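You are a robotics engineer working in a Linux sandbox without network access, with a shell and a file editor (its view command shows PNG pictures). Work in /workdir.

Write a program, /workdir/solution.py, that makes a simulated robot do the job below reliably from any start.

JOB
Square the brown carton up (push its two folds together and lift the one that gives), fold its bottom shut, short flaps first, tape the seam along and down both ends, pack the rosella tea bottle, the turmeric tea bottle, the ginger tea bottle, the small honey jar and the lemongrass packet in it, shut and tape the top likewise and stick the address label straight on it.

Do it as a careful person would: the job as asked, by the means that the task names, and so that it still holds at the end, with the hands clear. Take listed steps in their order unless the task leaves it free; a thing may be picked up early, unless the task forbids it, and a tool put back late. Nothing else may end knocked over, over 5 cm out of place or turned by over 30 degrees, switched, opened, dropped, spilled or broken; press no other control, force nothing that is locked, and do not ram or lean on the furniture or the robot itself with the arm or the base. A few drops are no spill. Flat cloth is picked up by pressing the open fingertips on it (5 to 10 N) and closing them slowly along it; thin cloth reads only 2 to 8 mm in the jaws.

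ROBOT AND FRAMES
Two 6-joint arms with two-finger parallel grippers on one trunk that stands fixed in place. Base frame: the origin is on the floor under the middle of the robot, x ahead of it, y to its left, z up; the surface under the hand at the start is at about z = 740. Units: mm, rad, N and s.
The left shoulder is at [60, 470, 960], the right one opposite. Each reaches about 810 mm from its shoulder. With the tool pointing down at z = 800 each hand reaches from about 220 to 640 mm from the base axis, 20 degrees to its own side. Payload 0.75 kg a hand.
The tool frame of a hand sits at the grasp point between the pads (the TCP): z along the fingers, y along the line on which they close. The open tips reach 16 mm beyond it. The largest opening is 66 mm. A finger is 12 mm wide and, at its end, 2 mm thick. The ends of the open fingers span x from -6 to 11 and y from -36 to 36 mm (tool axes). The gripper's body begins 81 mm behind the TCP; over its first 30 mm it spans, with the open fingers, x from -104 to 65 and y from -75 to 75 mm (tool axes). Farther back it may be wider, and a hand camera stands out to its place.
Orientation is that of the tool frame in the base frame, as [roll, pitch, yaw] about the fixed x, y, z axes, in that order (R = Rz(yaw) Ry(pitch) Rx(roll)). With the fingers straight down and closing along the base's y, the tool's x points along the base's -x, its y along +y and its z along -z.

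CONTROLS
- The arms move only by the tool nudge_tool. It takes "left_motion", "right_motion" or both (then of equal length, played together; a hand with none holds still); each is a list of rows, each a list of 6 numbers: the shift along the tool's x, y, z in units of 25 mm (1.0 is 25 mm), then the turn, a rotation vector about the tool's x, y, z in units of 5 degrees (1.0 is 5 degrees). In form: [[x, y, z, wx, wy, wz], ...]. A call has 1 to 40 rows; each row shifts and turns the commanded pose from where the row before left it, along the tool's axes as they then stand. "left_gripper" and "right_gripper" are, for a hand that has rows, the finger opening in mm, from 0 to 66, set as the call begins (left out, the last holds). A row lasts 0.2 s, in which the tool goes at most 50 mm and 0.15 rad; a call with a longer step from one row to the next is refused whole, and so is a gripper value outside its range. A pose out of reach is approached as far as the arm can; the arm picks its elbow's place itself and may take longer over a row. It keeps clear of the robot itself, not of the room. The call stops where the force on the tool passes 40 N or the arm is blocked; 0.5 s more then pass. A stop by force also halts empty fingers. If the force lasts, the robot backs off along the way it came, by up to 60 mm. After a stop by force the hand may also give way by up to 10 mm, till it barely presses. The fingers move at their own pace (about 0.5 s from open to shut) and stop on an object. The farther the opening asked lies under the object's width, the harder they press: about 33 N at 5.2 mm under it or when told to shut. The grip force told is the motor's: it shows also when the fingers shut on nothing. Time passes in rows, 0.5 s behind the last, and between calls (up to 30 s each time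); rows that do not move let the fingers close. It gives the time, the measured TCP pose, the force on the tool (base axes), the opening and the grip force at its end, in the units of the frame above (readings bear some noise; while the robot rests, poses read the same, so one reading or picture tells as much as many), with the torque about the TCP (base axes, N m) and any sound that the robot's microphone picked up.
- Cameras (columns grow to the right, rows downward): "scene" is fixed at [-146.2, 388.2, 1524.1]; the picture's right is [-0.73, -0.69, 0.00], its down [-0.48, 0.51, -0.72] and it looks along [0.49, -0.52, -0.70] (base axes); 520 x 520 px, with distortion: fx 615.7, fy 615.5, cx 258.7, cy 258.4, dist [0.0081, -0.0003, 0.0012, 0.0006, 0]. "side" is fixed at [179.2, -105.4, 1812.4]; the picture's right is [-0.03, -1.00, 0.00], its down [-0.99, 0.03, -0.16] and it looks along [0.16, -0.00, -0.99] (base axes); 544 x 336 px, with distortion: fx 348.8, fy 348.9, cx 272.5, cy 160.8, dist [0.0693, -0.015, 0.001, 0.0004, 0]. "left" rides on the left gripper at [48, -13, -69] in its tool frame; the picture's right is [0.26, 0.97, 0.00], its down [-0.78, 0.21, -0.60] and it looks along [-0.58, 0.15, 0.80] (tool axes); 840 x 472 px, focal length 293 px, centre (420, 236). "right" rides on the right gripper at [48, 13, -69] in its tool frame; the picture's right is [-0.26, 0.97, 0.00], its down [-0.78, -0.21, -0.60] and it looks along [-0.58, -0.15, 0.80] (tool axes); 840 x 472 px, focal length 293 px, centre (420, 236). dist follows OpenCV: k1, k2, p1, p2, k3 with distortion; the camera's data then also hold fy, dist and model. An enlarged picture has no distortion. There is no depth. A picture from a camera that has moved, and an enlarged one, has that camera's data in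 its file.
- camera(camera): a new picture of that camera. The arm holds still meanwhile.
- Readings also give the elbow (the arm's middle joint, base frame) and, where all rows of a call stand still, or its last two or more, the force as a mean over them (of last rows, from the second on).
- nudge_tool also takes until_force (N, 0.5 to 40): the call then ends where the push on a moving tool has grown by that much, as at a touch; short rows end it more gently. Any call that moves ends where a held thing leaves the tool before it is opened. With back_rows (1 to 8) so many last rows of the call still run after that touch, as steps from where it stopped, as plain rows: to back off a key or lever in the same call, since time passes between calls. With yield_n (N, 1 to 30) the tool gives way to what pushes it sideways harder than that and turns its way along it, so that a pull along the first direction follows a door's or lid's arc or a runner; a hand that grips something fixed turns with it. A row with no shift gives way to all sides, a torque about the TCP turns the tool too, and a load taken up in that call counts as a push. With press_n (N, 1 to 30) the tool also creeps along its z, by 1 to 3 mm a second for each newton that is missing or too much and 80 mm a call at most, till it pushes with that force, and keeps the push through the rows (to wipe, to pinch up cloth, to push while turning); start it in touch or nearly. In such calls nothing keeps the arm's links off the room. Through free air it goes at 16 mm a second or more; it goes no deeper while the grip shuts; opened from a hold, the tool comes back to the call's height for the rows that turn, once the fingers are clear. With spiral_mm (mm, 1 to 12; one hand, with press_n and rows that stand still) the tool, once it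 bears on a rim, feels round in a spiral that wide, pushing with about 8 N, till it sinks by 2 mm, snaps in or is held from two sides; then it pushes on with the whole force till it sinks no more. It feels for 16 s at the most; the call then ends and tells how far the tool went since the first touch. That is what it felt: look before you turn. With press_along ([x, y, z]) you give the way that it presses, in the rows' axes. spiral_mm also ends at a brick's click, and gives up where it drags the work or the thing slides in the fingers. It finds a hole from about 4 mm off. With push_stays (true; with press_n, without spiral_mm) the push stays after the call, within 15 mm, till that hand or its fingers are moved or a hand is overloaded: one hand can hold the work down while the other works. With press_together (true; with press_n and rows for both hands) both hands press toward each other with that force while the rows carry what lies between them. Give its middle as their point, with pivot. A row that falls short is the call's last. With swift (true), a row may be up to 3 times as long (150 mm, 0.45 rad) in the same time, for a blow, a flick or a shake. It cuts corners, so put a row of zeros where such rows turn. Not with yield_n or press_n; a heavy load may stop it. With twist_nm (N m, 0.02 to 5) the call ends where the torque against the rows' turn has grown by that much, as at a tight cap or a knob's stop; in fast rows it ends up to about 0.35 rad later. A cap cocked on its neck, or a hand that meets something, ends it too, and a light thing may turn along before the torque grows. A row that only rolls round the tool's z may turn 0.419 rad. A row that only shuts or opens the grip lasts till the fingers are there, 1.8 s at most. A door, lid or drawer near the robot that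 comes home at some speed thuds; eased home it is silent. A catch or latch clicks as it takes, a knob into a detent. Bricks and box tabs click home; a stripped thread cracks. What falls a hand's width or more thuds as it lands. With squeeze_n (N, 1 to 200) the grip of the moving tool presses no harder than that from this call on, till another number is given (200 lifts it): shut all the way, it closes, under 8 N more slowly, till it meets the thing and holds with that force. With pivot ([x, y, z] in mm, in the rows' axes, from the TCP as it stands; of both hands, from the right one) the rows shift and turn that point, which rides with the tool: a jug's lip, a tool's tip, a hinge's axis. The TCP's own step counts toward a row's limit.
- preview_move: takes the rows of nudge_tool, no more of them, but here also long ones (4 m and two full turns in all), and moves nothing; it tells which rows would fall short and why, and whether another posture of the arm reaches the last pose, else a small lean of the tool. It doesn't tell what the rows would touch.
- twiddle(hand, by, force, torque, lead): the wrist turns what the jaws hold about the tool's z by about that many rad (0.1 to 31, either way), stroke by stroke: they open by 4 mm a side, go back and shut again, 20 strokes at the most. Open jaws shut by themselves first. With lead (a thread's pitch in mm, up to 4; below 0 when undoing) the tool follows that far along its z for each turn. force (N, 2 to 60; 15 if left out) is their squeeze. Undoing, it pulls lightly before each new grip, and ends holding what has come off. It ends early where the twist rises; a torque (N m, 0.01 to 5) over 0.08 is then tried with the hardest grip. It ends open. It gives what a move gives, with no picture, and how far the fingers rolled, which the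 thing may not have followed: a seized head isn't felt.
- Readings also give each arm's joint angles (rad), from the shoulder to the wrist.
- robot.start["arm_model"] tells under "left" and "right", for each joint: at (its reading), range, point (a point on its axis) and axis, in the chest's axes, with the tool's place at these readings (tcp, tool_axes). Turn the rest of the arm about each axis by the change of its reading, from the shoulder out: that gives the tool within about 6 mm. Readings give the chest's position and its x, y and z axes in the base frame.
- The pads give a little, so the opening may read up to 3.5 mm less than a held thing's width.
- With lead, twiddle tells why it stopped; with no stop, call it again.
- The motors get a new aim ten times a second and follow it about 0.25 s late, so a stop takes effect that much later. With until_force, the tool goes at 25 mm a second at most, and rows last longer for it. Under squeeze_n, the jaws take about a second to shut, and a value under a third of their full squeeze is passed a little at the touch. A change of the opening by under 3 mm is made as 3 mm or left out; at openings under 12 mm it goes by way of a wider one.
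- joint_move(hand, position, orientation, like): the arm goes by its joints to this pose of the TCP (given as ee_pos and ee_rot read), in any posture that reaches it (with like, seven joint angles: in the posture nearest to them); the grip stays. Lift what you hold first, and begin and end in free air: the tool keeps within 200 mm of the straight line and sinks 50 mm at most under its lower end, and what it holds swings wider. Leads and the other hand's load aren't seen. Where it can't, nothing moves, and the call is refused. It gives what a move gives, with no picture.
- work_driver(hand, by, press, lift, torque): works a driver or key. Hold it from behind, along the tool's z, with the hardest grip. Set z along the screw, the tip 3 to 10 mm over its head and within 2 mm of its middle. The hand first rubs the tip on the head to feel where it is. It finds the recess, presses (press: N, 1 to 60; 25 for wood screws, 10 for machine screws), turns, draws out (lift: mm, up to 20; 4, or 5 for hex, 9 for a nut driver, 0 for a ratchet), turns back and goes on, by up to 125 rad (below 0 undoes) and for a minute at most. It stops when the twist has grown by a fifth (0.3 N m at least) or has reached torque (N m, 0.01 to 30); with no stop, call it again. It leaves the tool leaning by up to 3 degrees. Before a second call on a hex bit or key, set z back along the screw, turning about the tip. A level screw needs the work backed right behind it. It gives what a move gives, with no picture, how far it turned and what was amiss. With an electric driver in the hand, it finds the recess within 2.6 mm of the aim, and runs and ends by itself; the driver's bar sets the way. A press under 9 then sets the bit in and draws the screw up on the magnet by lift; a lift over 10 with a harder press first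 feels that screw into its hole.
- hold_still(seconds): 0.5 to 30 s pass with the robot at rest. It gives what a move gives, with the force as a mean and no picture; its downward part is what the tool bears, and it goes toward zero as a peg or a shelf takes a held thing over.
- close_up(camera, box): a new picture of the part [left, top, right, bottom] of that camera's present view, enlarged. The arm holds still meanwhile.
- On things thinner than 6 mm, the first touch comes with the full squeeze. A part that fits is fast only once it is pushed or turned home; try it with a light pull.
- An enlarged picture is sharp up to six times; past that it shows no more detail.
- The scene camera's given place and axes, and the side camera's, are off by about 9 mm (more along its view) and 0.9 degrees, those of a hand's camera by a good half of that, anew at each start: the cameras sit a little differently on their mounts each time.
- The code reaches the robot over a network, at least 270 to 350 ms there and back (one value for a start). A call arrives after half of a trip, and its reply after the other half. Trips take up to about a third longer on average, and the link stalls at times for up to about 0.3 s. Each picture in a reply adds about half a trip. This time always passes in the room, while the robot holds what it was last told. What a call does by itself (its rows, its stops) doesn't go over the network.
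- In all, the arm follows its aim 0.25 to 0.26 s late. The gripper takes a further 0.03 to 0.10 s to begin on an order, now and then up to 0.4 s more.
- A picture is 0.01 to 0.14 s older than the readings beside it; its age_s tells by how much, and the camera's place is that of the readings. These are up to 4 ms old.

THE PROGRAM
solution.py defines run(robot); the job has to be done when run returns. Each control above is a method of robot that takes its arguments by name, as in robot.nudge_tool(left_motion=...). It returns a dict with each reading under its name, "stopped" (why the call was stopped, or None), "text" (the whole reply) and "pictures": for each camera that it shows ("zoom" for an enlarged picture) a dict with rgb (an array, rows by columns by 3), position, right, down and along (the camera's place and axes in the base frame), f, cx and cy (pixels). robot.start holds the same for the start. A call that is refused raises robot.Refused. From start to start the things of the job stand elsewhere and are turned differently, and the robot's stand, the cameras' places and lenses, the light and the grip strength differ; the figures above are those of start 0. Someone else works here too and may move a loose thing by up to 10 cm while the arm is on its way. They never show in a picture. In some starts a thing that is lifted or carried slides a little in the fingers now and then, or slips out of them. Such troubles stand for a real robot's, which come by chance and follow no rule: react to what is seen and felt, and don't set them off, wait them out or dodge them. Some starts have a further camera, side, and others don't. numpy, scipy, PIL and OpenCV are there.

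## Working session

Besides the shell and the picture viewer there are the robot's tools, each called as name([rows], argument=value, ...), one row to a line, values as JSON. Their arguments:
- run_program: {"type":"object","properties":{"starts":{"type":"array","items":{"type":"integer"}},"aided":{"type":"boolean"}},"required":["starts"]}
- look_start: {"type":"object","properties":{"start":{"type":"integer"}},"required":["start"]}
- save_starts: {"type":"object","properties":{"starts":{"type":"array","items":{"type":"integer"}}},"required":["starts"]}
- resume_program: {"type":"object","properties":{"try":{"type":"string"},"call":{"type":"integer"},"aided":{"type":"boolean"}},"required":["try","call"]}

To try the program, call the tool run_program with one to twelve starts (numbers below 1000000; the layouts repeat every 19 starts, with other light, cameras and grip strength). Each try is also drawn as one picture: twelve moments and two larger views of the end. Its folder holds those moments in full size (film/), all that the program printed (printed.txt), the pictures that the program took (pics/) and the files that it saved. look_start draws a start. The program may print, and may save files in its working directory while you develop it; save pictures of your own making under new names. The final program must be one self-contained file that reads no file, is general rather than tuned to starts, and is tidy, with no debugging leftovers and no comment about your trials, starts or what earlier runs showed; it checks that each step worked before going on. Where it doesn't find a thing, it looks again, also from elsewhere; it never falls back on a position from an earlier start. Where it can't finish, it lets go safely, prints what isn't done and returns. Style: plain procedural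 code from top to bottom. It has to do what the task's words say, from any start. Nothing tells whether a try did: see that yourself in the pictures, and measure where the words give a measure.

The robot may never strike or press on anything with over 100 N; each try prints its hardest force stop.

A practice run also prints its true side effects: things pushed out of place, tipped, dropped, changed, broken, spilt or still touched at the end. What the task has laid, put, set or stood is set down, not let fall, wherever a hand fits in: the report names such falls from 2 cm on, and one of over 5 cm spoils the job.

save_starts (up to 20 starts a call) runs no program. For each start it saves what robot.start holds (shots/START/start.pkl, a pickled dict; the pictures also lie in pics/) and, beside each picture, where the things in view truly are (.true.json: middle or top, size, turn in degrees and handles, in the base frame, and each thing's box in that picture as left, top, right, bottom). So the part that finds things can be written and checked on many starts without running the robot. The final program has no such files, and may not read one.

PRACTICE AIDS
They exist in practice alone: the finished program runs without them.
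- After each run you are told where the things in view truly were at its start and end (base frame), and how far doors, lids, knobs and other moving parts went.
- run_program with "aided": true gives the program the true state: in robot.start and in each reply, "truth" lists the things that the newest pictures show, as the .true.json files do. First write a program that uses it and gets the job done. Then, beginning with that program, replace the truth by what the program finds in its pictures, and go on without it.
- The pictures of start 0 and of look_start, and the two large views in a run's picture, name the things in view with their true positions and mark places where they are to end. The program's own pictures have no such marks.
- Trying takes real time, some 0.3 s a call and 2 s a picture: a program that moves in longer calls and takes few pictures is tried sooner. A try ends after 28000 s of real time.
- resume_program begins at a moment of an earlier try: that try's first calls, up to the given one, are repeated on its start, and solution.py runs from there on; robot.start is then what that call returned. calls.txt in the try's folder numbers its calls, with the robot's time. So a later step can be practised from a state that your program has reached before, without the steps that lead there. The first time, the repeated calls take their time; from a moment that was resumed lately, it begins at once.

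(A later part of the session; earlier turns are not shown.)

run_program(starts=[124,125,126,127,128,129,130,131,132,133,134,135])

```text
start 124: the program ran to its end; ended at 2253 s after 1159 calls; force stops 0; side effects: none; picture: runs/109_start124/film.png
truly, at the start (base frame, mm): brown carton middle [462.0, -215.0, 742.0], turned -56.0 degrees; rosella tea bottle middle [312.0, -19.0, 795.0], turned -84.0 degrees; brown carton inside top [413.0, -249.0, 818.0], turned -56.0 degrees; turmeric tea bottle middle [407.0, -37.0, 795.0], turned -157.0 degrees; ginger tea bottle middle [385.0, 72.0, 795.0], turned 40.0 degrees; small honey jar middle [492.0, 216.0, 772.0], turned 95.0 degrees; lemongrass packet middle [443.0, 141.0, 770.0], turned -179.0 degrees; address label middle [589.0, 82.0, 815.0], turned -88.0 degrees; brown carton left bottom flap middle [360.0, -243.0, 748.0], turned to 0.0 degrees (shut 90.0, open 0.0); brown carton front bottom flap middle [377.0, -274.0, 742.0], turned to 0.0 degrees (shut 90.0, open 0.0); brown carton left wall middle [442.0, -186.0, 748.0], turned to 2.0 degrees (shut 90.0, open 0.0); label feeder middle [615.0, 83.0, 777.0], turned -88.0 degrees; brown carton back bottom flap middle [462.0, -397.0, 751.0], turned to 0.0 degrees (shut 90.0, open 0.0); brown carton left top flap middle [525.0, -129.0, 748.0], turned to 0.0 degrees (shut 90.0, open 0.0); brown carton back wall middle [547.0, -339.0, 751.0], turned to 178.0 degrees (shut 90.0, open 0.0); brown carton right bottom flap middle [485.0, -424.0, 744.0], turned to -0.0 degrees (shut 90.0, open 0.0)
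truly, at the end (base frame, mm): brown carton middle [341.0, -228.0, 807.0], turned 157.0 degrees; rosella tea bottle middle [373.0, -105.0, 799.0], turned -64.0 degrees; brown carton inside top [371.0, -157.0, 748.0], turned 157.0 degrees; turmeric tea bottle middle [352.0, -156.0, 799.0], turned 82.0 degrees; ginger tea bottle middle [356.0, -204.0, 799.0], turned -119.0 degrees; small honey jar middle [401.0, -145.0, 778.0], turned 33.0 degrees; lemongrass packet middle [323.0, -112.0, 777.0], turned -113.0 degrees; address label middle [357.0, -188.0, 875.0], turned -115.0 degrees; brown carton front top flap middle [356.0, -192.0, 873.0], turned to 90.2 degrees (shut 90.0, open 0.0); brown carton left top flap middle [436.0, -186.0, 865.0], turned to 95.8 degrees (shut 90.0, open 0.0); blue tape gun middle [496.0, -583.0, 769.0], turned 26.0 degrees; brown carton left wall middle [472.0, -200.0, 807.0], turned to 88.1 degrees (shut 90.0, open 0.0); brown carton back top flap middle [382.0, -119.0, 873.0], turned to 90.3 degrees (shut 90.0, open 0.0); brown carton right top flap middle [301.0, -126.0, 869.0], turned to 90.0 degrees (shut 90.0, open 0.0); brown carton front bottom flap middle [356.0, -192.0, 742.0], turned to 90.0 degrees (shut 90.0, open 0.0); brown carton left bottom flap middle [436.0, -186.0, 745.0], turned to 89.7 degrees (shut 90.0, open 0.0)
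truly, parts that move: brown carton left bottom flap turns from 90 (shut) to 0 (open) degrees: 0 at the start, 0 to 166 on the way, 89.7 at the end; brown carton front bottom flap turns from 90 (shut) to 0 (open) degrees: 0 at the start, -0.7 to 90.5 on the way, 90 at the end; brown carton left wall turns from 90 (shut) to 0 (open) degrees: 2 at the start, 2 to 135 on the way, 88.1 at the end; brown carton back bottom flap turns from 90 (shut) to 0 (open) degrees: 0 at the start, -8.6 to 90.6 on the way, 90 at the end; brown carton left top flap turns from 90 (shut) to 0 (open) degrees: 0 at the start, 0 to 167.2 on the way, 95.8 at the end; brown carton back wall turns from 90 (shut) to 0 (open) degrees: 178 at the start, 45 to 178 on the way, 91.8 at the end; brown carton right bottom flap turns from 90 (shut) to 0 (open) degrees: -0 at the start, -0 to 168.1 on the way, 89.7 at the end; brown carton front top flap turns from 90 (shut) to 0 (open) degrees: 0 at the start, -69.9 to 90.4 on the way, 90.2 at the end
Looking again, because the blade does not cut the tape.
The carton is packed, taped and labelled.

start 125: the program ran to its end; ended at 2366 s after 1223 calls; force stops 0; side effects: none; picture: runs/109_start125/film.png
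truly, at the start (base frame, mm): rosella tea bottle middle [283.0, -103.0, 795.0], turned -120.0 degrees; brown carton inside top [406.0, -222.0, 818.0], turned -108.0 degrees; turmeric tea bottle middle [421.0, -24.0, 795.0], turned 72.0 degrees; ginger tea bottle middle [297.0, 210.0, 795.0], turned -166.0 degrees; small honey jar middle [354.0, 57.0, 772.0], turned 114.0 degrees; lemongrass packet middle [422.0, 155.0, 770.0], turned -35.0 degrees; address label middle [549.0, -21.0, 815.0], turned -100.0 degrees; brown carton left bottom flap middle [378.0, -177.0, 748.0], turned to 0.0 degrees (shut 90.0, open 0.0); brown carton front bottom flap middle [364.0, -209.0, 742.0], turned to 0.0 degrees (shut 90.0, open 0.0); brown carton back bottom flap middle [318.0, -352.0, 751.0], turned to 0.0 degrees (shut 90.0, open 0.0); label feeder middle [575.0, -26.0, 777.0], turned -100.0 degrees; brown carton right bottom flap middle [312.0, -387.0, 744.0], turned to -0.0 degrees (shut 90.0, open 0.0); brown carton left wall middle [473.0, -207.0, 748.0], turned to 2.0 degrees (shut 90.0, open 0.0); brown carton back wall middle [417.0, -383.0, 751.0], turned to 178.0 degrees (shut 90.0, open 0.0)
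truly, at the end (base frame, mm): brown carton middle [318.0, -230.0, 807.0], turned 159.0 degrees; rosella tea bottle middle [343.0, -102.0, 799.0], turned -122.0 degrees; brown carton inside top [345.0, -158.0, 748.0], turned 159.0 degrees; turmeric tea bottle middle [327.0, -153.0, 799.0], turned 102.0 degrees; ginger tea bottle middle [339.0, -203.0, 799.0], turned 36.0 degrees; small honey jar middle [376.0, -137.0, 778.0], turned -21.0 degrees; lemongrass packet middle [296.0, -103.0, 777.0], turned 69.0 degrees; address label middle [330.0, -189.0, 875.0], turned -110.0 degrees; brown carton front top flap middle [332.0, -194.0, 873.0], turned to 90.2 degrees (shut 90.0, open 0.0); brown carton left top flap middle [411.0, -185.0, 867.0], turned to 93.2 degrees (shut 90.0, open 0.0); blue tape gun middle [445.0, -602.0, 769.0], turned 6.0 degrees; brown carton left wall middle [447.0, -197.0, 807.0], turned to 87.4 degrees (shut 90.0, open 0.0); brown carton back top flap middle [353.0, -120.0, 873.0], turned to 90.3 degrees (shut 90.0, open 0.0); brown carton right top flap middle [274.0, -129.0, 869.0], turned to 89.9 degrees (shut 90.0, open 0.0); brown carton front bottom flap middle [332.0, -194.0, 742.0], turned to 90.0 degrees (shut 90.0, open 0.0); brown carton left bottom flap middle [411.0, -185.0, 745.0], turned to 89.7 degrees (shut 90.0, open 0.0)
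truly, parts that move: brown carton left bottom flap turns from 90 (shut) to 0 (open) degrees: 0 at the start, 0 to 160.5 on the way, 89.7 at the end; brown carton front bottom flap turns from 90 (shut) to 0 (open) degrees: 0 at the start, -2.1 to 90.4 on the way, 90 at the end; brown carton back bottom flap turns from 90 (shut) to 0 (open) degrees: 0 at the start, -10.6 to 90.5 on the way, 90 at the end; brown carton right bottom flap turns from 90 (shut) to 0 (open) degrees: -0 at the start, -0 to 167.1 on the way, 89.7 at the end; brown carton left wall turns from 90 (shut) to 0 (open) degrees: 2 at the start, 2 to 135 on the way, 87.4 at the end; brown carton back wall turns from 90 (shut) to 0 (open) degrees: 178 at the start, 45 to 178 on the way, 92.6 at the end; brown carton right wall turns from 90 (shut) to 0 (open) degrees: 2 at the start, 2 to 135 on the way, 87.4 at the end; brown carton left top flap turns from 90 (shut) to 0 (open) degrees: 0 at the start, 0 to 165.9 on the way, 93.2 at the end
Looking again, because a move was stopped (stopped in row 4 (right hand): the held thing left the tool; the commanded pose is now the measured one).
Looking again, because a move was stopped (stopped in row 5 (right hand): the held thing left the tool; the commanded pose is now the measured one).
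The carton is packed, taped and labelled.

start 126: the program ran to its end; ended at 2187 s after 1096 calls; force stops 0; side effects: none; picture: runs/109_start126/film.png
truly, at the start (base frame, mm): brown carton middle [363.0, -114.0, 742.0], turned -78.0 degrees; rosella tea bottle middle [412.0, 148.0, 795.0], turned -67.0 degrees; brown carton inside top [305.0, -127.0, 818.0], turned -78.0 degrees; turmeric tea bottle middle [575.0, 13.0, 795.0], turned 101.0 degrees; ginger tea bottle middle [276.0, 135.0, 795.0], turned -28.0 degrees; small honey jar middle [363.0, 49.0, 772.0], turned -85.0 degrees; lemongrass packet middle [314.0, 230.0, 770.0], turned 60.0 degrees; address label middle [562.0, 145.0, 815.0], turned -99.0 degrees; brown carton left bottom flap middle [258.0, -100.0, 748.0], turned to 0.0 degrees (shut 90.0, open 0.0); brown carton front bottom flap middle [262.0, -136.0, 742.0], turned to 0.0 degrees (shut 90.0, open 0.0); brown carton left wall middle [356.0, -80.0, 748.0], turned to 2.0 degrees (shut 90.0, open 0.0); brown carton left top flap middle [454.0, -59.0, 748.0], turned to 0.0 degrees (shut 90.0, open 0.0); brown carton back bottom flap middle [292.0, -282.0, 751.0], turned to 0.0 degrees (shut 90.0, open 0.0); brown carton front top flap middle [465.0, -93.0, 742.0], turned to 0.0 degrees (shut 90.0, open 0.0); brown carton back wall middle [394.0, -261.0, 751.0], turned to 178.0 degrees (shut 90.0, open 0.0); brown carton back top flap middle [496.0, -240.0, 751.0], turned to 0.0 degrees (shut 90.0, open 0.0)
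truly, at the end (base frame, mm): brown carton middle [310.0, -234.0, 807.0], turned 157.0 degrees; rosella tea bottle middle [325.0, -211.0, 799.0], turned 129.0 degrees; brown carton inside top [340.0, -164.0, 748.0], turned 157.0 degrees; turmeric tea bottle middle [347.0, -110.0, 799.0], turned 120.0 degrees; ginger tea bottle middle [329.0, -159.0, 799.0], turned -46.0 degrees; small honey jar middle [375.0, -147.0, 778.0], turned -114.0 degrees; lemongrass packet middle [295.0, -111.0, 777.0], turned -111.0 degrees; address label middle [324.0, -197.0, 875.0], turned -114.0 degrees; brown carton front top flap middle [325.0, -199.0, 873.0], turned to 90.3 degrees (shut 90.0, open 0.0); brown carton left top flap middle [406.0, -193.0, 865.0], turned to 95.8 degrees (shut 90.0, open 0.0); blue tape gun middle [502.0, -497.0, 769.0], turned 20.0 degrees; brown carton left wall middle [442.0, -207.0, 807.0], turned to 88.6 degrees (shut 90.0, open 0.0); brown carton back top flap middle [352.0, -127.0, 873.0], turned to 90.3 degrees (shut 90.0, open 0.0); brown carton right top flap middle [271.0, -133.0, 869.0], turned to 90.0 degrees (shut 90.0, open 0.0); brown carton front bottom flap middle [325.0, -199.0, 742.0], turned to 90.0 degrees (shut 90.0, open 0.0); brown carton left bottom flap middle [406.0, -193.0, 745.0], turned to 89.7 degrees (shut 90.0, open 0.0)
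truly, parts that move: brown carton left bottom flap turns from 90 (shut) to 0 (open) degrees: 0 at the start, 0 to 161 on the way, 89.7 at the end; brown carton front bottom flap turns from 90 (shut) to 0 (open) degrees: 0 at the start, -1 to 90.4 on the way, 90 at the end; brown carton left wall turns from 90 (shut) to 0 (open) degrees: 2 at the start, 2 to 135 on the way, 88.6 at the end; brown carton left top flap turns from 90 (shut) to 0 (open) degrees: 0 at the start, 0 to 167 on the way, 95.8 at the end; brown carton back bottom flap turns from 90 (shut) to 0 (open) degrees: 0 at the start, -10.7 to 90.4 on the way, 90 at the end; brown carton front top flap turns from 90 (shut) to 0 (open) degrees: 0 at the start, -67.5 to 90.5 on the way, 90.3 at the end; brown carton back wall turns from 90 (shut) to 0 (open) degrees: 178 at the start, 45 to 178 on the way, 91.4 at the end; brown carton back top flap turns from 90 (shut) to 0 (open) degrees: 0 at the start, -74.3 to 90.4 on the way, 90.3 at the end
Looking again, because the jar is not where it was.
The carton is packed, taped and labelled.

start 127: the program ran to its end; ended at 2230 s after 1165 calls; force stops 1, the hardest at 40 N; side effects: none; picture: runs/109_start127/film.png
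truly, at the start (base frame, mm): brown carton middle [526.0, -245.0, 742.0], turned -121.0 degrees; rosella tea bottle middle [434.0, 206.0, 795.0], turned -180.0 degrees; brown carton inside top [475.0, -214.0, 818.0], turned -121.0 degrees; turmeric tea bottle middle [452.0, 20.0, 795.0], turned -173.0 degrees; ginger tea bottle middle [348.0, 103.0, 795.0], turned 110.0 degrees; small honey jar middle [415.0, -47.0, 772.0], turned 83.0 degrees; lemongrass packet middle [330.0, 238.0, 770.0], turned -62.0 degrees; address label middle [558.0, 80.0, 815.0], turned -66.0 degrees; brown carton front bottom flap middle [437.0, -192.0, 742.0], turned to 0.0 degrees (shut 90.0, open 0.0); brown carton left bottom flap middle [458.0, -164.0, 748.0], turned to 0.0 degrees (shut 90.0, open 0.0); brown carton back bottom flap middle [359.0, -320.0, 751.0], turned to 0.0 degrees (shut 90.0, open 0.0); brown carton right bottom flap middle [344.0, -352.0, 744.0], turned to -0.0 degrees (shut 90.0, open 0.0); brown carton left wall middle [544.0, -215.0, 748.0], turned to 2.0 degrees (shut 90.0, open 0.0); brown carton back wall middle [448.0, -374.0, 751.0], turned to 178.0 degrees (shut 90.0, open 0.0); brown carton left top flap middle [629.0, -267.0, 748.0], turned to 0.0 degrees (shut 90.0, open 0.0); brown carton front top flap middle [614.0, -299.0, 742.0], turned to 0.0 degrees (shut 90.0, open 0.0)
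truly, at the end (base frame, mm): brown carton middle [334.0, -226.0, 807.0], turned 157.0 degrees; rosella tea bottle middle [348.0, -149.0, 799.0], turned 151.0 degrees; brown carton inside top [364.0, -155.0, 748.0], turned 157.0 degrees; turmeric tea bottle middle [368.0, -102.0, 799.0], turned -153.0 degrees; ginger tea bottle middle [353.0, -197.0, 799.0], turned -46.0 degrees; small honey jar middle [400.0, -138.0, 779.0], turned 113.0 degrees; lemongrass packet middle [316.0, -107.0, 777.0], turned -114.0 degrees; address label middle [346.0, -183.0, 875.0], turned -112.0 degrees; brown carton front top flap middle [349.0, -191.0, 873.0], turned to 90.3 degrees (shut 90.0, open 0.0); brown carton left top flap middle [430.0, -184.0, 866.0], turned to 95.4 degrees (shut 90.0, open 0.0); brown carton left wall middle [465.0, -198.0, 807.0], turned to 88.5 degrees (shut 90.0, open 0.0); brown carton back top flap middle [375.0, -118.0, 873.0], turned to 90.3 degrees (shut 90.0, open 0.0); brown carton right top flap middle [294.0, -125.0, 869.0], turned to 90.4 degrees (shut 90.0, open 0.0); blue tape gun middle [533.0, -629.0, 769.0], turned 18.0 degrees; brown carton front bottom flap middle [349.0, -191.0, 742.0], turned to 90.0 degrees (shut 90.0, open 0.0); brown carton left bottom flap middle [430.0, -184.0, 745.0], turned to 89.7 degrees (shut 90.0, open 0.0)
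truly, parts that move: brown carton front bottom flap turns from 90 (shut) to 0 (open) degrees: 0 at the start, 0 to 90.5 on the way, 90 at the end; brown carton left bottom flap turns from 90 (shut) to 0 (open) degrees: 0 at the start, 0 to 168 on the way, 89.7 at the end; brown carton back bottom flap turns from 90 (shut) to 0 (open) degrees: 0 at the start, -7.1 to 90.5 on the way, 90 at the end; brown carton right bottom flap turns from 90 (shut) to 0 (open) degrees: -0 at the start, -0 to 164.7 on the way, 89.7 at the end; brown carton left wall turns from 90 (shut) to 0 (open) degrees: 2 at the start, 2 to 134.2 on the way, 88.5 at the end; brown carton back wall turns from 90 (shut) to 0 (open) degrees: 178 at the start, 45.8 to 178 on the way, 91.5 at the end; brown carton left top flap turns from 90 (shut) to 0 (open) degrees: 0 at the start, 0 to 163.9 on the way, 95.4 at the end; brown carton front top flap turns from 90 (shut) to 0 (open) degrees: 0 at the start, -70.2 to 90.5 on the way, 90.3 at the end
The carton is packed, taped and labelled.

start 128: the program ran to its end; ended at 2157 s after 1134 calls; force stops 0; side effects: none; picture: runs/109_start128/film.png
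truly, at the start (base frame, mm): brown carton middle [363.0, -75.0, 742.0], turned -90.0 degrees; rosella tea bottle middle [421.0, 278.0, 795.0], turned 113.0 degrees; brown carton inside top [303.0, -75.0, 818.0], turned -90.0 degrees; turmeric tea bottle middle [247.0, 180.0, 795.0], turned -92.0 degrees; ginger tea bottle middle [251.0, 255.0, 795.0], turned -106.0 degrees; small honey jar middle [316.0, 140.0, 772.0], turned 88.0 degrees; lemongrass packet middle [334.0, 259.0, 770.0], turned 87.0 degrees; address label middle [478.0, 175.0, 815.0], turned -90.0 degrees; brown carton left wall middle [363.0, -40.0, 748.0], turned to 2.0 degrees (shut 90.0, open 0.0); brown carton left bottom flap middle [263.0, -40.0, 748.0], turned to 0.0 degrees (shut 90.0, open 0.0); brown carton front bottom flap middle [259.0, -75.0, 742.0], turned to 0.0 degrees (shut 90.0, open 0.0); brown carton left top flap middle [463.0, -40.0, 748.0], turned to 0.0 degrees (shut 90.0, open 0.0); brown carton front top flap middle [467.0, -75.0, 742.0], turned to 0.0 degrees (shut 90.0, open 0.0); brown carton back wall middle [363.0, -225.0, 751.0], turned to 178.0 degrees (shut 90.0, open 0.0); brown carton back bottom flap middle [259.0, -225.0, 751.0], turned to 0.0 degrees (shut 90.0, open 0.0); brown carton back top flap middle [467.0, -225.0, 751.0], turned to 0.0 degrees (shut 90.0, open 0.0)
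truly, at the end (base frame, mm): brown carton middle [316.0, -233.0, 807.0], turned 157.0 degrees; rosella tea bottle middle [330.0, -213.0, 799.0], turned -49.0 degrees; brown carton inside top [346.0, -163.0, 748.0], turned 157.0 degrees; turmeric tea bottle middle [345.0, -112.0, 799.0], turned -72.0 degrees; ginger tea bottle middle [326.0, -164.0, 799.0], turned -133.0 degrees; small honey jar middle [373.0, -152.0, 778.0], turned 118.0 degrees; lemongrass packet middle [293.0, -114.0, 777.0], turned 67.0 degrees; address label middle [328.0, -193.0, 876.0], turned -114.0 degrees; blue tape gun middle [367.0, -474.0, 769.0], turned 9.0 degrees; brown carton front top flap middle [331.0, -198.0, 873.0], turned to 90.2 degrees (shut 90.0, open 0.0); brown carton left top flap middle [411.0, -191.0, 867.0], turned to 92.8 degrees (shut 90.0, open 0.0); brown carton left wall middle [446.0, -205.0, 807.0], turned to 87.4 degrees (shut 90.0, open 0.0); label feeder middle [504.0, 175.0, 777.0], turned -90.0 degrees; brown carton back top flap middle [355.0, -124.0, 873.0], turned to 90.3 degrees (shut 90.0, open 0.0); brown carton right top flap middle [276.0, -131.0, 869.0], turned to 89.9 degrees (shut 90.0, open 0.0); brown carton front bottom flap middle [331.0, -198.0, 742.0], turned to 90.0 degrees (shut 90.0, open 0.0)
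truly, parts that move: brown carton left wall turns from 90 (shut) to 0 (open) degrees: 2 at the start, 2 to 135 on the way, 87.4 at the end; brown carton left bottom flap turns from 90 (shut) to 0 (open) degrees: 0 at the start, 0 to 165.5 on the way, 89.7 at the end; brown carton front bottom flap turns from 90 (shut) to 0 (open) degrees: 0 at the start, -14 to 90.5 on the way, 90 at the end; brown carton left top flap turns from 90 (shut) to 0 (open) degrees: 0 at the start, 0 to 166 on the way, 92.8 at the end; brown carton front top flap turns from 90 (shut) to 0 (open) degrees: 0 at the start, -70.8 to 90.4 on the way, 90.2 at the end; brown carton back wall turns from 90 (shut) to 0 (open) degrees: 178 at the start, 45 to 178 on the way, 92.6 at the end; brown carton back bottom flap turns from 90 (shut) to 0 (open) degrees: 0 at the start, -14.1 to 90.5 on the way, 90 at the end; brown carton back top flap turns from 90 (shut) to 0 (open) degrees: 0 at the start, -74.7 to 90.3 on the way, 90.3 at the end
Looking again, because a flap does not give.
Looking again, because a move was stopped (stopped in row 5 (right hand): the held thing left the tool; the commanded pose is now the measured one).
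The carton is packed, taped and labelled.

start 129: the program ran to its end; ended at 2292 s after 1150 calls; force stops 0; side effects: none; picture: runs/109_start129/film.png
truly, at the start (base frame, mm): brown carton middle [330.0, -158.0, 742.0], turned -72.0 degrees; rosella tea bottle middle [213.0, 267.0, 795.0], turned -152.0 degrees; brown carton inside top [273.0, -176.0, 818.0], turned -72.0 degrees; turmeric tea bottle middle [267.0, 160.0, 795.0], turned -93.0 degrees; ginger tea bottle middle [346.0, 287.0, 795.0], turned -87.0 degrees; small honey jar middle [223.0, 55.0, 772.0], turned -60.0 degrees; lemongrass packet middle [336.0, 165.0, 770.0], turned 77.0 degrees; address label middle [446.0, 137.0, 815.0], turned -89.0 degrees; brown carton left wall middle [319.0, -125.0, 748.0], turned to 2.0 degrees (shut 90.0, open 0.0); brown carton left top flap middle [414.0, -94.0, 748.0], turned to 0.0 degrees (shut 90.0, open 0.0); brown carton front top flap middle [429.0, -126.0, 742.0], turned to 0.0 degrees (shut 90.0, open 0.0); brown carton left bottom flap middle [224.0, -155.0, 748.0], turned to 0.0 degrees (shut 90.0, open 0.0); brown carton front bottom flap middle [231.0, -190.0, 742.0], turned to 0.0 degrees (shut 90.0, open 0.0); label feeder middle [472.0, 137.0, 777.0], turned -89.0 degrees; brown carton back wall middle [376.0, -300.0, 751.0], turned to 178.0 degrees (shut 90.0, open 0.0); brown carton back top flap middle [475.0, -268.0, 751.0], turned to 0.0 degrees (shut 90.0, open 0.0)
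truly, at the end (base frame, mm): brown carton middle [312.0, -229.0, 807.0], turned 157.0 degrees; rosella tea bottle middle [344.0, -103.0, 799.0], turned -135.0 degrees; brown carton inside top [341.0, -158.0, 748.0], turned 157.0 degrees; turmeric tea bottle middle [326.0, -205.0, 799.0], turned 105.0 degrees; ginger tea bottle middle [324.0, -154.0, 799.0], turned -57.0 degrees; small honey jar middle [373.0, -140.0, 778.0], turned -152.0 degrees; lemongrass packet middle [287.0, -111.0, 777.0], turned 68.0 degrees; address label middle [327.0, -189.0, 875.0], turned -113.0 degrees; blue tape gun middle [407.0, -471.0, 769.0], turned 8.0 degrees; brown carton front top flap middle [326.0, -194.0, 873.0], turned to 90.2 degrees (shut 90.0, open 0.0); brown carton left top flap middle [407.0, -187.0, 867.0], turned to 92.8 degrees (shut 90.0, open 0.0); brown carton left wall middle [443.0, -200.0, 807.0], turned to 88.5 degrees (shut 90.0, open 0.0); brown carton back top flap middle [353.0, -121.0, 873.0], turned to 90.3 degrees (shut 90.0, open 0.0); brown carton right top flap middle [272.0, -129.0, 869.0], turned to 90.0 degrees (shut 90.0, open 0.0); label feeder middle [472.0, 137.0, 777.0], turned -89.0 degrees; brown carton front bottom flap middle [326.0, -194.0, 742.0], turned to 90.0 degrees (shut 90.0, open 0.0)
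truly, parts that move: brown carton left wall turns from 90 (shut) to 0 (open) degrees: 2 at the start, 2 to 135 on the way, 88.5 at the end; brown carton left top flap turns from 90 (shut) to 0 (open) degrees: 0 at the start, 0 to 164.4 on the way, 92.8 at the end; brown carton front top flap turns from 90 (shut) to 0 (open) degrees: 0 at the start, -69.5 to 90.4 on the way, 90.2 at the end; brown carton left bottom flap turns from 90 (shut) to 0 (open) degrees: 0 at the start, -0.2 to 163.1 on the way, 89.7 at the end; brown carton front bottom flap turns from 90 (shut) to 0 (open) degrees: 0 at the start, 0 to 90.4 on the way, 90 at the end; brown carton back wall turns from 90 (shut) to 0 (open) degrees: 178 at the start, 45 to 178 on the way, 91.5 at the end; brown carton back top flap turns from 90 (shut) to 0 (open) degrees: 0 at the start, -71.5 to 90.4 on the way, 90.3 at the end; brown carton back bottom flap turns from 90 (shut) to 0 (open) degrees: 0 at the start, -8.4 to 90.5 on the way, 90 at the end
The carton is packed, taped and labelled.

start 130: the program ran to its end; ended at 2058 s after 1074 calls; force stops 0; side effects: none; picture: runs/109_start130/film.png
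truly, at the start (base frame, mm): brown carton middle [379.0, -233.0, 742.0], turned -87.0 degrees; rosella tea bottle middle [364.0, 205.0, 795.0], turned -175.0 degrees; brown carton inside top [320.0, -237.0, 818.0], turned -87.0 degrees; turmeric tea bottle middle [313.0, 38.0, 795.0], turned -179.0 degrees; ginger tea bottle middle [467.0, 121.0, 795.0], turned 148.0 degrees; small honey jar middle [272.0, 233.0, 772.0], turned 99.0 degrees; lemongrass packet middle [268.0, 146.0, 770.0], turned 6.0 degrees; address label middle [525.0, -35.0, 815.0], turned -81.0 degrees; brown carton left bottom flap middle [277.0, -204.0, 748.0], turned to 0.0 degrees (shut 90.0, open 0.0); label feeder middle [551.0, -31.0, 777.0], turned -81.0 degrees; brown carton left wall middle [377.0, -198.0, 748.0], turned to 2.0 degrees (shut 90.0, open 0.0); brown carton front bottom flap middle [275.0, -239.0, 742.0], turned to 0.0 degrees (shut 90.0, open 0.0); brown carton left top flap middle [477.0, -193.0, 748.0], turned to 0.0 degrees (shut 90.0, open 0.0); brown carton back bottom flap middle [284.0, -389.0, 751.0], turned to 0.0 degrees (shut 90.0, open 0.0); brown carton front top flap middle [483.0, -227.0, 742.0], turned to 0.0 degrees (shut 90.0, open 0.0); brown carton back wall middle [387.0, -383.0, 751.0], turned to 178.0 degrees (shut 90.0, open 0.0)
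truly, at the end (base frame, mm): brown carton middle [311.0, -228.0, 807.0], turned 157.0 degrees; rosella tea bottle middle [332.0, -200.0, 799.0], turned -68.0 degrees; brown carton inside top [341.0, -157.0, 748.0], turned 157.0 degrees; turmeric tea bottle middle [325.0, -154.0, 799.0], turned 162.0 degrees; ginger tea bottle middle [345.0, -106.0, 799.0], turned 156.0 degrees; small honey jar middle [374.0, -142.0, 778.0], turned 53.0 degrees; lemongrass packet middle [291.0, -110.0, 777.0], turned 66.0 degrees; address label middle [326.0, -187.0, 875.0], turned -112.0 degrees; brown carton front top flap middle [326.0, -193.0, 873.0], turned to 90.4 degrees (shut 90.0, open 0.0); brown carton left top flap middle [407.0, -186.0, 864.0], turned to 98.5 degrees (shut 90.0, open 0.0); blue tape gun middle [455.0, -591.0, 769.0], turned 34.0 degrees; brown carton left wall middle [442.0, -200.0, 807.0], turned to 88.3 degrees (shut 90.0, open 0.0); brown carton back top flap middle [353.0, -120.0, 873.0], turned to 90.3 degrees (shut 90.0, open 0.0); brown carton right top flap middle [272.0, -126.0, 869.0], turned to 90.6 degrees (shut 90.0, open 0.0); brown carton front bottom flap middle [326.0, -193.0, 742.0], turned to 90.0 degrees (shut 90.0, open 0.0); brown carton left bottom flap middle [407.0, -186.0, 745.0], turned to 89.7 degrees (shut 90.0, open 0.0)
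truly, parts that move: brown carton left bottom flap turns from 90 (shut) to 0 (open) degrees: 0 at the start, 0 to 165.6 on the way, 89.7 at the end; brown carton left wall turns from 90 (shut) to 0 (open) degrees: 2 at the start, 2 to 135 on the way, 88.3 at the end; brown carton front bottom flap turns from 90 (shut) to 0 (open) degrees: 0 at the start, -2.1 to 90.5 on the way, 90 at the end; brown carton left top flap turns from 90 (shut) to 0 (open) degrees: 0 at the start, 0 to 167 on the way, 98.5 at the end; brown carton back bottom flap turns from 90 (shut) to 0 (open) degrees: 0 at the start, -10.6 to 90.5 on the way, 90 at the end; brown carton front top flap turns from 90 (shut) to 0 (open) degrees: 0 at the start, -72 to 90.5 on the way, 90.4 at the end; brown carton back wall turns from 90 (shut) to 0 (open) degrees: 178 at the start, 45 to 178 on the way, 91.7 at the end; brown carton right wall turns from 90 (shut) to 0 (open) degrees: 2 at the start, 2 to 135 on the way, 88.3 at the end
The carton is packed, taped and labelled.

start 131: the program ran to its end; ended at 1949 s after 1022 calls; force stops 0; side effects: none; picture: runs/109_start131/film.png
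truly, at the start (base frame, mm): brown carton middle [336.0, -263.0, 742.0], turned -84.0 degrees; rosella tea bottle middle [276.0, -86.0, 795.0], turned -95.0 degrees; brown carton inside top [276.0, -270.0, 818.0], turned -84.0 degrees; turmeric tea bottle middle [338.0, -82.0, 795.0], turned -69.0 degrees; ginger tea bottle middle [443.0, 211.0, 795.0], turned 154.0 degrees; small honey jar middle [336.0, 137.0, 772.0], turned 136.0 degrees; lemongrass packet middle [389.0, 43.0, 770.0], turned -93.0 degrees; address label middle [509.0, 12.0, 815.0], turned -78.0 degrees; brown carton left wall middle [332.0, -228.0, 748.0], turned to 2.0 degrees (shut 90.0, open 0.0); label feeder middle [534.0, 17.0, 777.0], turned -78.0 degrees; brown carton left top flap middle [431.0, -217.0, 748.0], turned to 0.0 degrees (shut 90.0, open 0.0); brown carton left bottom flap middle [232.0, -239.0, 748.0], turned to 0.0 degrees (shut 90.0, open 0.0); brown carton front top flap middle [439.0, -252.0, 742.0], turned to 0.0 degrees (shut 90.0, open 0.0); brown carton front bottom flap middle [232.0, -275.0, 742.0], turned to 0.0 degrees (shut 90.0, open 0.0); brown carton back wall middle [352.0, -412.0, 751.0], turned to 178.0 degrees (shut 90.0, open 0.0); brown carton back top flap middle [455.0, -401.0, 751.0], turned to 0.0 degrees (shut 90.0, open 0.0)
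truly, at the end (base frame, mm): brown carton middle [324.0, -232.0, 807.0], turned 158.0 degrees; rosella tea bottle middle [341.0, -165.0, 799.0], turned -19.0 degrees; brown carton inside top [353.0, -161.0, 748.0], turned 158.0 degrees; turmeric tea bottle middle [360.0, -106.0, 799.0], turned -12.0 degrees; ginger tea bottle middle [344.0, -210.0, 799.0], turned -12.0 degrees; small honey jar middle [383.0, -144.0, 778.0], turned 24.0 degrees; lemongrass packet middle [308.0, -118.0, 777.0], turned 68.0 degrees; address label middle [509.0, 12.0, 815.0], turned -78.0 degrees; brown carton front top flap middle [335.0, -204.0, 897.0], turned to 51.8 degrees (shut 90.0, open 0.0); brown carton left top flap middle [419.0, -189.0, 864.0], turned to 97.3 degrees (shut 90.0, open 0.0); brown carton back top flap middle [367.0, -116.0, 897.0], turned to 51.7 degrees (shut 90.0, open 0.0); brown carton left wall middle [455.0, -202.0, 807.0], turned to 88.7 degrees (shut 90.0, open 0.0); brown carton right top flap middle [283.0, -131.0, 870.0], turned to 88.1 degrees (shut 90.0, open 0.0); brown carton front bottom flap middle [338.0, -196.0, 742.0], turned to 90.0 degrees (shut 90.0, open 0.0); brown carton left bottom flap middle [419.0, -188.0, 745.0], turned to 89.7 degrees (shut 90.0, open 0.0); brown carton right wall middle [248.0, -117.0, 807.0], turned to 88.7 degrees (shut 90.0, open 0.0)
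truly, parts that move: brown carton left wall turns from 90 (shut) to 0 (open) degrees: 2 at the start, 2 to 135 on the way, 88.7 at the end; brown carton left top flap turns from 90 (shut) to 0 (open) degrees: 0 at the start, 0 to 166.4 on the way, 97.3 at the end; brown carton left bottom flap turns from 90 (shut) to 0 (open) degrees: 0 at the start, 0 to 163.4 on the way, 89.7 at the end; brown carton front top flap turns from 90 (shut) to 0 (open) degrees: 0 at the start, -72.3 to 90.4 on the way, 51.8 at the end; brown carton front bottom flap turns from 90 (shut) to 0 (open) degrees: 0 at the start, -2 to 90.4 on the way, 90 at the end; brown carton back wall turns from 90 (shut) to 0 (open) degrees: 178 at the start, 45 to 178 on the way, 91.3 at the end; brown carton back top flap turns from 90 (shut) to 0 (open) degrees: 0 at the start, -75.8 to 90.4 on the way, 51.7 at the end; brown carton back bottom flap turns from 90 (shut) to 0 (open) degrees: 0 at the start, -10 to 90.5 on the way, 90 at the end
Looking again, because a move was stopped (stopped in row 6 (right hand): the held thing left the tool; the commanded pose is now the measured one).
Looking again, because the tape gun lies where the hand cannot take it.
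Looking again, because the tape gun lies where the hand cannot take it.
Looking again, because the tape gun lies where the hand cannot take it.
Looking again, because the tape gun lies where the hand cannot take it.
Looking again, because the tape gun lies where the hand cannot take it.
Looking again, because the tape gun lies where the hand cannot take it.
Stopped because the tape gun cannot be put back. Not done: taping the top, sticking the label on.

start 132: the program ran to its end; ended at 2339 s after 1189 calls; force stops 1, the hardest at 42 N; side effects: none; picture: runs/109_start132/film.png
truly, at the start (base frame, mm): brown carton middle [477.0, -271.0, 742.0], turned -73.0 degrees; rosella tea bottle middle [289.0, -73.0, 795.0], turned 166.0 degrees; brown carton inside top [420.0, -289.0, 818.0], turned -73.0 degrees; turmeric tea bottle middle [270.0, 60.0, 795.0], turned -88.0 degrees; ginger tea bottle middle [341.0, 184.0, 795.0], turned 179.0 degrees; small honey jar middle [399.0, -1.0, 772.0], turned -82.0 degrees; lemongrass packet middle [426.0, 113.0, 770.0], turned -149.0 degrees; address label middle [567.0, -10.0, 815.0], turned -77.0 degrees; brown carton left bottom flap middle [371.0, -267.0, 748.0], turned to 0.0 degrees (shut 90.0, open 0.0); brown carton front bottom flap middle [378.0, -301.0, 742.0], turned to 0.0 degrees (shut 90.0, open 0.0); brown carton left wall middle [467.0, -238.0, 748.0], turned to 2.0 degrees (shut 90.0, open 0.0); brown carton back bottom flap middle [421.0, -445.0, 751.0], turned to 0.0 degrees (shut 90.0, open 0.0); brown carton back wall middle [520.0, -415.0, 751.0], turned to 178.0 degrees (shut 90.0, open 0.0); brown carton right bottom flap middle [435.0, -477.0, 744.0], turned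 to -0.0 degrees (shut 90.0, open 0.0); brown carton right wall middle [531.0, -449.0, 744.0], turned to 2.0 degrees (shut 90.0, open 0.0); brown carton left top flap middle [562.0, -209.0, 748.0], turned to 0.0 degrees (shut 90.0, open 0.0)
truly, at the end (base frame, mm): brown carton middle [310.0, -242.0, 807.0], turned 154.0 degrees; rosella tea bottle middle [331.0, -175.0, 799.0], turned -162.0 degrees; brown carton inside top [344.0, -173.0, 748.0], turned 154.0 degrees; turmeric tea bottle middle [328.0, -222.0, 799.0], turned 108.0 degrees; ginger tea bottle middle [354.0, -121.0, 799.0], turned -163.0 degrees; small honey jar middle [377.0, -161.0, 778.0], turned -140.0 degrees; lemongrass packet middle [300.0, -124.0, 777.0], turned -118.0 degrees; address label middle [327.0, -202.0, 876.0], turned -116.0 degrees; brown carton front top flap middle [327.0, -208.0, 873.0], turned to 90.3 degrees (shut 90.0, open 0.0); brown carton left top flap middle [409.0, -205.0, 865.0], turned to 96.7 degrees (shut 90.0, open 0.0); brown carton left wall middle [444.0, -221.0, 807.0], turned to 89.0 degrees (shut 90.0, open 0.0); brown carton back top flap middle [359.0, -137.0, 873.0], turned to 90.3 degrees (shut 90.0, open 0.0); blue tape gun middle [434.0, -616.0, 769.0], turned 8.0 degrees; brown carton right top flap middle [277.0, -139.0, 869.0], turned to 90.0 degrees (shut 90.0, open 0.0); brown carton front bottom flap middle [327.0, -208.0, 742.0], turned to 90.0 degrees (shut 90.0, open 0.0); brown carton left bottom flap middle [409.0, -205.0, 745.0], turned to 89.7 degrees (shut 90.0, open 0.0)
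truly, parts that move: brown carton left bottom flap turns from 90 (shut) to 0 (open) degrees: 0 at the start, 0 to 164 on the way, 89.7 at the end; brown carton front bottom flap turns from 90 (shut) to 0 (open) degrees: 0 at the start, -1.5 to 90.5 on the way, 90 at the end; brown carton left wall turns from 90 (shut) to 0 (open) degrees: 2 at the start, 2 to 135 on the way, 89 at the end; brown carton back bottom flap turns from 90 (shut) to 0 (open) degrees: 0 at the start, -11.6 to 90.5 on the way, 90 at the end; brown carton back wall turns from 90 (shut) to 0 (open) degrees: 178 at the start, 45 to 178 on the way, 91 at the end; brown carton right bottom flap turns from 90 (shut) to 0 (open) degrees: -0 at the start, -0 to 165.6 on the way, 89.7 at the end; brown carton right wall turns from 90 (shut) to 0 (open) degrees: 2 at the start, 2 to 135 on the way, 89 at the end; brown carton left top flap turns from 90 (shut) to 0 (open) degrees: 0 at the start, 0 to 166 on the way, 96.7 at the end
The carton is packed, taped and labelled.

start 133: the program ran to its end; ended at 2057 s after 1047 calls; force stops 0; side effects: none; picture: runs/109_start133/film.png
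truly, at the start (base frame, mm): brown carton middle [363.0, -175.0, 742.0], turned -90.0 degrees; rosella tea bottle middle [433.0, 181.0, 795.0], turned -143.0 degrees; brown carton inside top [303.0, -175.0, 818.0], turned -90.0 degrees; turmeric tea bottle middle [262.0, -6.0, 795.0], turned -8.0 degrees; ginger tea bottle middle [250.0, 204.0, 795.0], turned -158.0 degrees; small honey jar middle [338.0, 15.0, 772.0], turned -98.0 degrees; lemongrass packet middle [336.0, 215.0, 770.0], turned 102.0 degrees; address label middle [478.0, 75.0, 815.0], turned -90.0 degrees; label feeder middle [504.0, 75.0, 777.0], turned -90.0 degrees; brown carton left wall middle [363.0, -140.0, 748.0], turned to 2.0 degrees (shut 90.0, open 0.0); brown carton left bottom flap middle [263.0, -140.0, 748.0], turned to 0.0 degrees (shut 90.0, open 0.0); brown carton front bottom flap middle [259.0, -175.0, 742.0], turned to 0.0 degrees (shut 90.0, open 0.0); brown carton left top flap middle [463.0, -140.0, 748.0], turned to 0.0 degrees (shut 90.0, open 0.0); brown carton front top flap middle [467.0, -175.0, 742.0], turned to 0.0 degrees (shut 90.0, open 0.0); brown carton back wall middle [363.0, -325.0, 751.0], turned to 178.0 degrees (shut 90.0, open 0.0); brown carton back bottom flap middle [259.0, -325.0, 751.0], turned to 0.0 degrees (shut 90.0, open 0.0)
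truly, at the end (base frame, mm): brown carton middle [315.0, -242.0, 807.0], turned 157.0 degrees; rosella tea bottle middle [331.0, -173.0, 799.0], turned 111.0 degrees; brown carton inside top [345.0, -171.0, 748.0], turned 157.0 degrees; turmeric tea bottle middle [349.0, -119.0, 799.0], turned -25.0 degrees; ginger tea bottle middle [333.0, -222.0, 799.0], turned 40.0 degrees; small honey jar middle [378.0, -154.0, 778.0], turned -166.0 degrees; lemongrass packet middle [300.0, -120.0, 777.0], turned -115.0 degrees; address label middle [333.0, -199.0, 875.0], turned -112.0 degrees; brown carton front top flap middle [330.0, -207.0, 873.0], turned to 90.3 degrees (shut 90.0, open 0.0); brown carton left top flap middle [411.0, -201.0, 866.0], turned to 94.1 degrees (shut 90.0, open 0.0); blue tape gun middle [369.0, -570.0, 769.0], turned 11.0 degrees; brown carton left wall middle [446.0, -215.0, 807.0], turned to 88.8 degrees (shut 90.0, open 0.0); brown carton back top flap middle [358.0, -135.0, 873.0], turned to 90.3 degrees (shut 90.0, open 0.0); brown carton right top flap middle [276.0, -141.0, 869.0], turned to 90.1 degrees (shut 90.0, open 0.0); brown carton front bottom flap middle [330.0, -207.0, 742.0], turned to 90.0 degrees (shut 90.0, open 0.0); brown carton left bottom flap middle [411.0, -201.0, 745.0], turned to 89.7 degrees (shut 90.0, open 0.0)
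truly, parts that move: brown carton left wall turns from 90 (shut) to 0 (open) degrees: 2 at the start, 2 to 135 on the way, 88.8 at the end; brown carton left bottom flap turns from 90 (shut) to 0 (open) degrees: 0 at the start, 0 to 162.3 on the way, 89.7 at the end; brown carton front bottom flap turns from 90 (shut) to 0 (open) degrees: 0 at the start, -1.5 to 90.4 on the way, 90 at the end; brown carton left top flap turns from 90 (shut) to 0 (open) degrees: 0 at the start, 0 to 166.8 on the way, 94.1 at the end; brown carton front top flap turns from 90 (shut) to 0 (open) degrees: 0 at the start, -67.7 to 90.5 on the way, 90.3 at the end; brown carton back wall turns from 90 (shut) to 0 (open) degrees: 178 at the start, 45 to 178 on the way, 91.2 at the end; brown carton back bottom flap turns from 90 (shut) to 0 (open) degrees: 0 at the start, -12.7 to 90.5 on the way, 90 at the end; brown carton back top flap turns from 90 (shut) to 0 (open) degrees: 0 at the start, -74 to 90.5 on the way, 90.3 at the end
Looking again, because the blade does not cut the tape.
The carton is packed, taped and labelled.

start 134: the program ran to its end; ended at 2183 s after 1107 calls; force stops 0; side effects: none; picture: runs/109_start134/film.png
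truly, at the start (base frame, mm): brown carton middle [514.0, -146.0, 742.0], turned -90.0 degrees; rosella tea bottle middle [373.0, 212.0, 795.0], turned 42.0 degrees; brown carton inside top [454.0, -147.0, 818.0], turned -90.0 degrees; turmeric tea bottle middle [348.0, 60.0, 795.0], turned -10.0 degrees; ginger tea bottle middle [414.0, 282.0, 795.0], turned 37.0 degrees; small honey jar middle [532.0, 16.0, 772.0], turned 161.0 degrees; lemongrass packet middle [429.0, 115.0, 770.0], turned 114.0 degrees; address label middle [578.0, 125.0, 815.0], turned -90.0 degrees; brown carton left bottom flap middle [414.0, -112.0, 748.0], turned to 0.0 degrees (shut 90.0, open 0.0); brown carton front bottom flap middle [410.0, -147.0, 742.0], turned to 0.0 degrees (shut 90.0, open 0.0); brown carton back bottom flap middle [411.0, -297.0, 751.0], turned to 0.0 degrees (shut 90.0, open 0.0); brown carton left wall middle [514.0, -111.0, 748.0], turned to 2.0 degrees (shut 90.0, open 0.0); brown carton back wall middle [515.0, -296.0, 751.0], turned to 178.0 degrees (shut 90.0, open 0.0); brown carton left top flap middle [614.0, -110.0, 748.0], turned to 0.0 degrees (shut 90.0, open 0.0); brown carton front top flap middle [618.0, -146.0, 742.0], turned to 0.0 degrees (shut 90.0, open 0.0)
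truly, at the end (base frame, mm): brown carton middle [330.0, -231.0, 807.0], turned 157.0 degrees; rosella tea bottle middle [364.0, -111.0, 799.0], turned 59.0 degrees; brown carton inside top [361.0, -161.0, 748.0], turned 157.0 degrees; turmeric tea bottle middle [348.0, -210.0, 799.0], turned -174.0 degrees; ginger tea bottle middle [346.0, -157.0, 799.0], turned -86.0 degrees; small honey jar middle [392.0, -147.0, 778.0], turned -152.0 degrees; lemongrass packet middle [313.0, -117.0, 777.0], turned 65.0 degrees; address label middle [344.0, -193.0, 875.0], turned -114.0 degrees; brown carton front top flap middle [346.0, -196.0, 873.0], turned to 90.2 degrees (shut 90.0, open 0.0); brown carton left top flap middle [426.0, -190.0, 866.0], turned to 95.3 degrees (shut 90.0, open 0.0); blue tape gun middle [459.0, -517.0, 769.0], turned 10.0 degrees; brown carton left wall middle [462.0, -204.0, 807.0], turned to 88.3 degrees (shut 90.0, open 0.0); brown carton back top flap middle [373.0, -123.0, 873.0], turned to 90.3 degrees (shut 90.0, open 0.0); brown carton right top flap middle [292.0, -129.0, 869.0], turned to 90.0 degrees (shut 90.0, open 0.0); brown carton front bottom flap middle [346.0, -196.0, 742.0], turned to 90.0 degrees (shut 90.0, open 0.0); brown carton left bottom flap middle [426.0, -190.0, 745.0], turned to 89.7 degrees (shut 90.0, open 0.0)
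truly, parts that move: brown carton left bottom flap turns from 90 (shut) to 0 (open) degrees: 0 at the start, 0 to 161.2 on the way, 89.7 at the end; brown carton front bottom flap turns from 90 (shut) to 0 (open) degrees: 0 at the start, 0 to 90.5 on the way, 90 at the end; brown carton back bottom flap turns from 90 (shut) to 0 (open) degrees: 0 at the start, -9.8 to 90.4 on the way, 90 at the end; brown carton left wall turns from 90 (shut) to 0 (open) degrees: 2 at the start, 2 to 135 on the way, 88.3 at the end; brown carton back wall turns from 90 (shut) to 0 (open) degrees: 178 at the start, 45 to 178 on the way, 91.7 at the end; brown carton left top flap turns from 90 (shut) to 0 (open) degrees: 0 at the start, 0 to 165.8 on the way, 95.3 at the end; brown carton front top flap turns from 90 (shut) to 0 (open) degrees: 0 at the start, -68.8 to 90.4 on the way, 90.2 at the end; brown carton back top flap turns from 90 (shut) to 0 (open) degrees: 0 at the start, -74.3 to 90.4 on the way, 90.3 at the end
The carton is packed, taped and labelled.

start 135: the program ran to its end; ended at 2128 s after 1102 calls; force stops 1, the hardest at 40 N; side effects: none; picture: runs/109_start135/film.png
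truly, at the start (base frame, mm): brown carton middle [413.0, -225.0, 742.0], turned -90.0 degrees; rosella tea bottle middle [325.0, 134.0, 795.0], turned -125.0 degrees; brown carton inside top [353.0, -225.0, 818.0], turned -90.0 degrees; turmeric tea bottle middle [366.0, -50.0, 795.0], turned 175.0 degrees; ginger tea bottle middle [323.0, 33.0, 795.0], turned -106.0 degrees; small honey jar middle [443.0, -49.0, 772.0], turned 48.0 degrees; lemongrass packet middle [414.0, 103.0, 770.0], turned -32.0 degrees; address label middle [528.0, 25.0, 815.0], turned -90.0 degrees; label feeder middle [554.0, 25.0, 777.0], turned -90.0 degrees; brown carton left bottom flap middle [313.0, -190.0, 748.0], turned to 0.0 degrees (shut 90.0, open 0.0); brown carton left wall middle [413.0, -190.0, 748.0], turned to 2.0 degrees (shut 90.0, open 0.0); brown carton front bottom flap middle [309.0, -225.0, 742.0], turned to 0.0 degrees (shut 90.0, open 0.0); brown carton left top flap middle [513.0, -190.0, 748.0], turned to 0.0 degrees (shut 90.0, open 0.0); brown carton front top flap middle [517.0, -225.0, 742.0], turned to 0.0 degrees (shut 90.0, open 0.0); brown carton back bottom flap middle [309.0, -375.0, 751.0], turned to 0.0 degrees (shut 90.0, open 0.0); brown carton back wall middle [413.0, -375.0, 751.0], turned to 178.0 degrees (shut 90.0, open 0.0)
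truly, at the end (base frame, mm): brown carton middle [310.0, -234.0, 807.0], turned 157.0 degrees; rosella tea bottle middle [346.0, -118.0, 799.0], turned -124.0 degrees; brown carton inside top [340.0, -163.0, 748.0], turned 157.0 degrees; turmeric tea bottle middle [323.0, -164.0, 799.0], turned -106.0 degrees; ginger tea bottle middle [334.0, -211.0, 799.0], turned 107.0 degrees; small honey jar middle [368.0, -158.0, 778.0], turned -36.0 degrees; lemongrass packet middle [295.0, -120.0, 777.0], turned 65.0 degrees; address label middle [325.0, -193.0, 875.0], turned -112.0 degrees; brown carton front top flap middle [325.0, -198.0, 873.0], turned to 90.4 degrees (shut 90.0, open 0.0); brown carton left top flap middle [406.0, -192.0, 865.0], turned to 96.3 degrees (shut 90.0, open 0.0); blue tape gun middle [417.0, -615.0, 769.0], turned 11.0 degrees; brown carton left wall middle [441.0, -206.0, 807.0], turned to 88.2 degrees (shut 90.0, open 0.0); brown carton back top flap middle [352.0, -126.0, 873.0], turned to 90.3 degrees (shut 90.0, open 0.0); brown carton right top flap middle [271.0, -132.0, 869.0], turned to 90.7 degrees (shut 90.0, open 0.0); brown carton front bottom flap middle [325.0, -198.0, 742.0], turned to 90.0 degrees (shut 90.0, open 0.0); brown carton left bottom flap middle [406.0, -192.0, 745.0], turned to 89.7 degrees (shut 90.0, open 0.0)
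truly, parts that move: brown carton left bottom flap turns from 90 (shut) to 0 (open) degrees: 0 at the start, 0 to 166.3 on the way, 89.7 at the end; brown carton left wall turns from 90 (shut) to 0 (open) degrees: 2 at the start, 2 to 134 on the way, 88.2 at the end; brown carton front bottom flap turns from 90 (shut) to 0 (open) degrees: 0 at the start, -1.3 to 90.4 on the way, 90 at the end; brown carton left top flap turns from 90 (shut) to 0 (open) degrees: 0 at the start, 0 to 168.1 on the way, 96.3 at the end; brown carton front top flap turns from 90 (shut) to 0 (open) degrees: 0 at the start, -68.7 to 90.6 on the way, 90.4 at the end; brown carton back bottom flap turns from 90 (shut) to 0 (open) degrees: 0 at the start, -9.3 to 90.5 on the way, 90 at the end; brown carton back wall turns from 90 (shut) to 0 (open) degrees: 178 at the start, 46 to 178 on the way, 91.8 at the end; brown carton right bottom flap turns from 90 (shut) to 0 (open) degrees: -0 at the start, -0 to 166.7 on the way, 89.7 at the end
The carton is packed, taped and labelled.
```

```bash
cd /workdir/dev; cat ver.py; ./ver.py 109 124 125 126 127 128 2>&1 | tail -3 || python3 ver.py 109 124 125 126 127 128; cp /tmp/a.png /tmp/v1.png; python3 ver.py 109 129 130 132 133 134; cp /tmp/a.png /tmp/v2.png; python3 ver.py 109 135; cp /tmp/a.png /tmp/v3.png
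```

```text
#!/usr/bin/env python3
"""ver.py run starts.. -> /tmp/a.png: per start both ends after bottom taping, after top taping, and the label"""
import sys,glob,json,os,re,numpy as np,cv2
rows=[]
for s in sys.argv[2:]:
    d=glob.glob(f'/workdir/runs/{int(sys.argv[1]):03d}_start{s}')[0]+'/pics/'
    names={int(os.path.basename(p).split('_')[0]):os.path.basename(p)[:-4] for p in glob.glob(d+'*.png') if not os.path.basename(p).startswith('000')}
    ks=sorted(names); pairs=[]
    for a,b,c in zip(ks,ks[1:],ks[2:]):
        if 'right' in names[a] and 'right' in names[b] and 'zoom' in names[c] and b-a<7 and c-b==1:
            pa,pb=(np.array(json.load(open(d+names[k]+'.json'))['position']) for k in (a,b)); pairs.append((a,b,np.linalg.norm(pa-pb),pa[2]))
    wide=[p for p in pairs if p[2]>350]
    hi=[p for p in wide if p[3]>wide[-1][3]+30] or wide[:1]
    pick=[hi[-1][0],hi[-1][1],wide[-1][0],wide[-1][1],pairs[-1][1]]
    ims=[cv2.resize(cv2.imread(d+names[k]+'.png')[0:330,200:640],(300,225),interpolation=cv2.INTER_AREA) for k in pick]
    for im,k in zip(ims,pick): cv2.putText(im,f'{s}:{k}',(4,16),0,0.5,(0,255,255),1)
    rows.append(np.hstack(ims))
cv2.imwrite('/tmp/a.png',np.vstack(rows)); print('ok')
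ok
ok
ok
```

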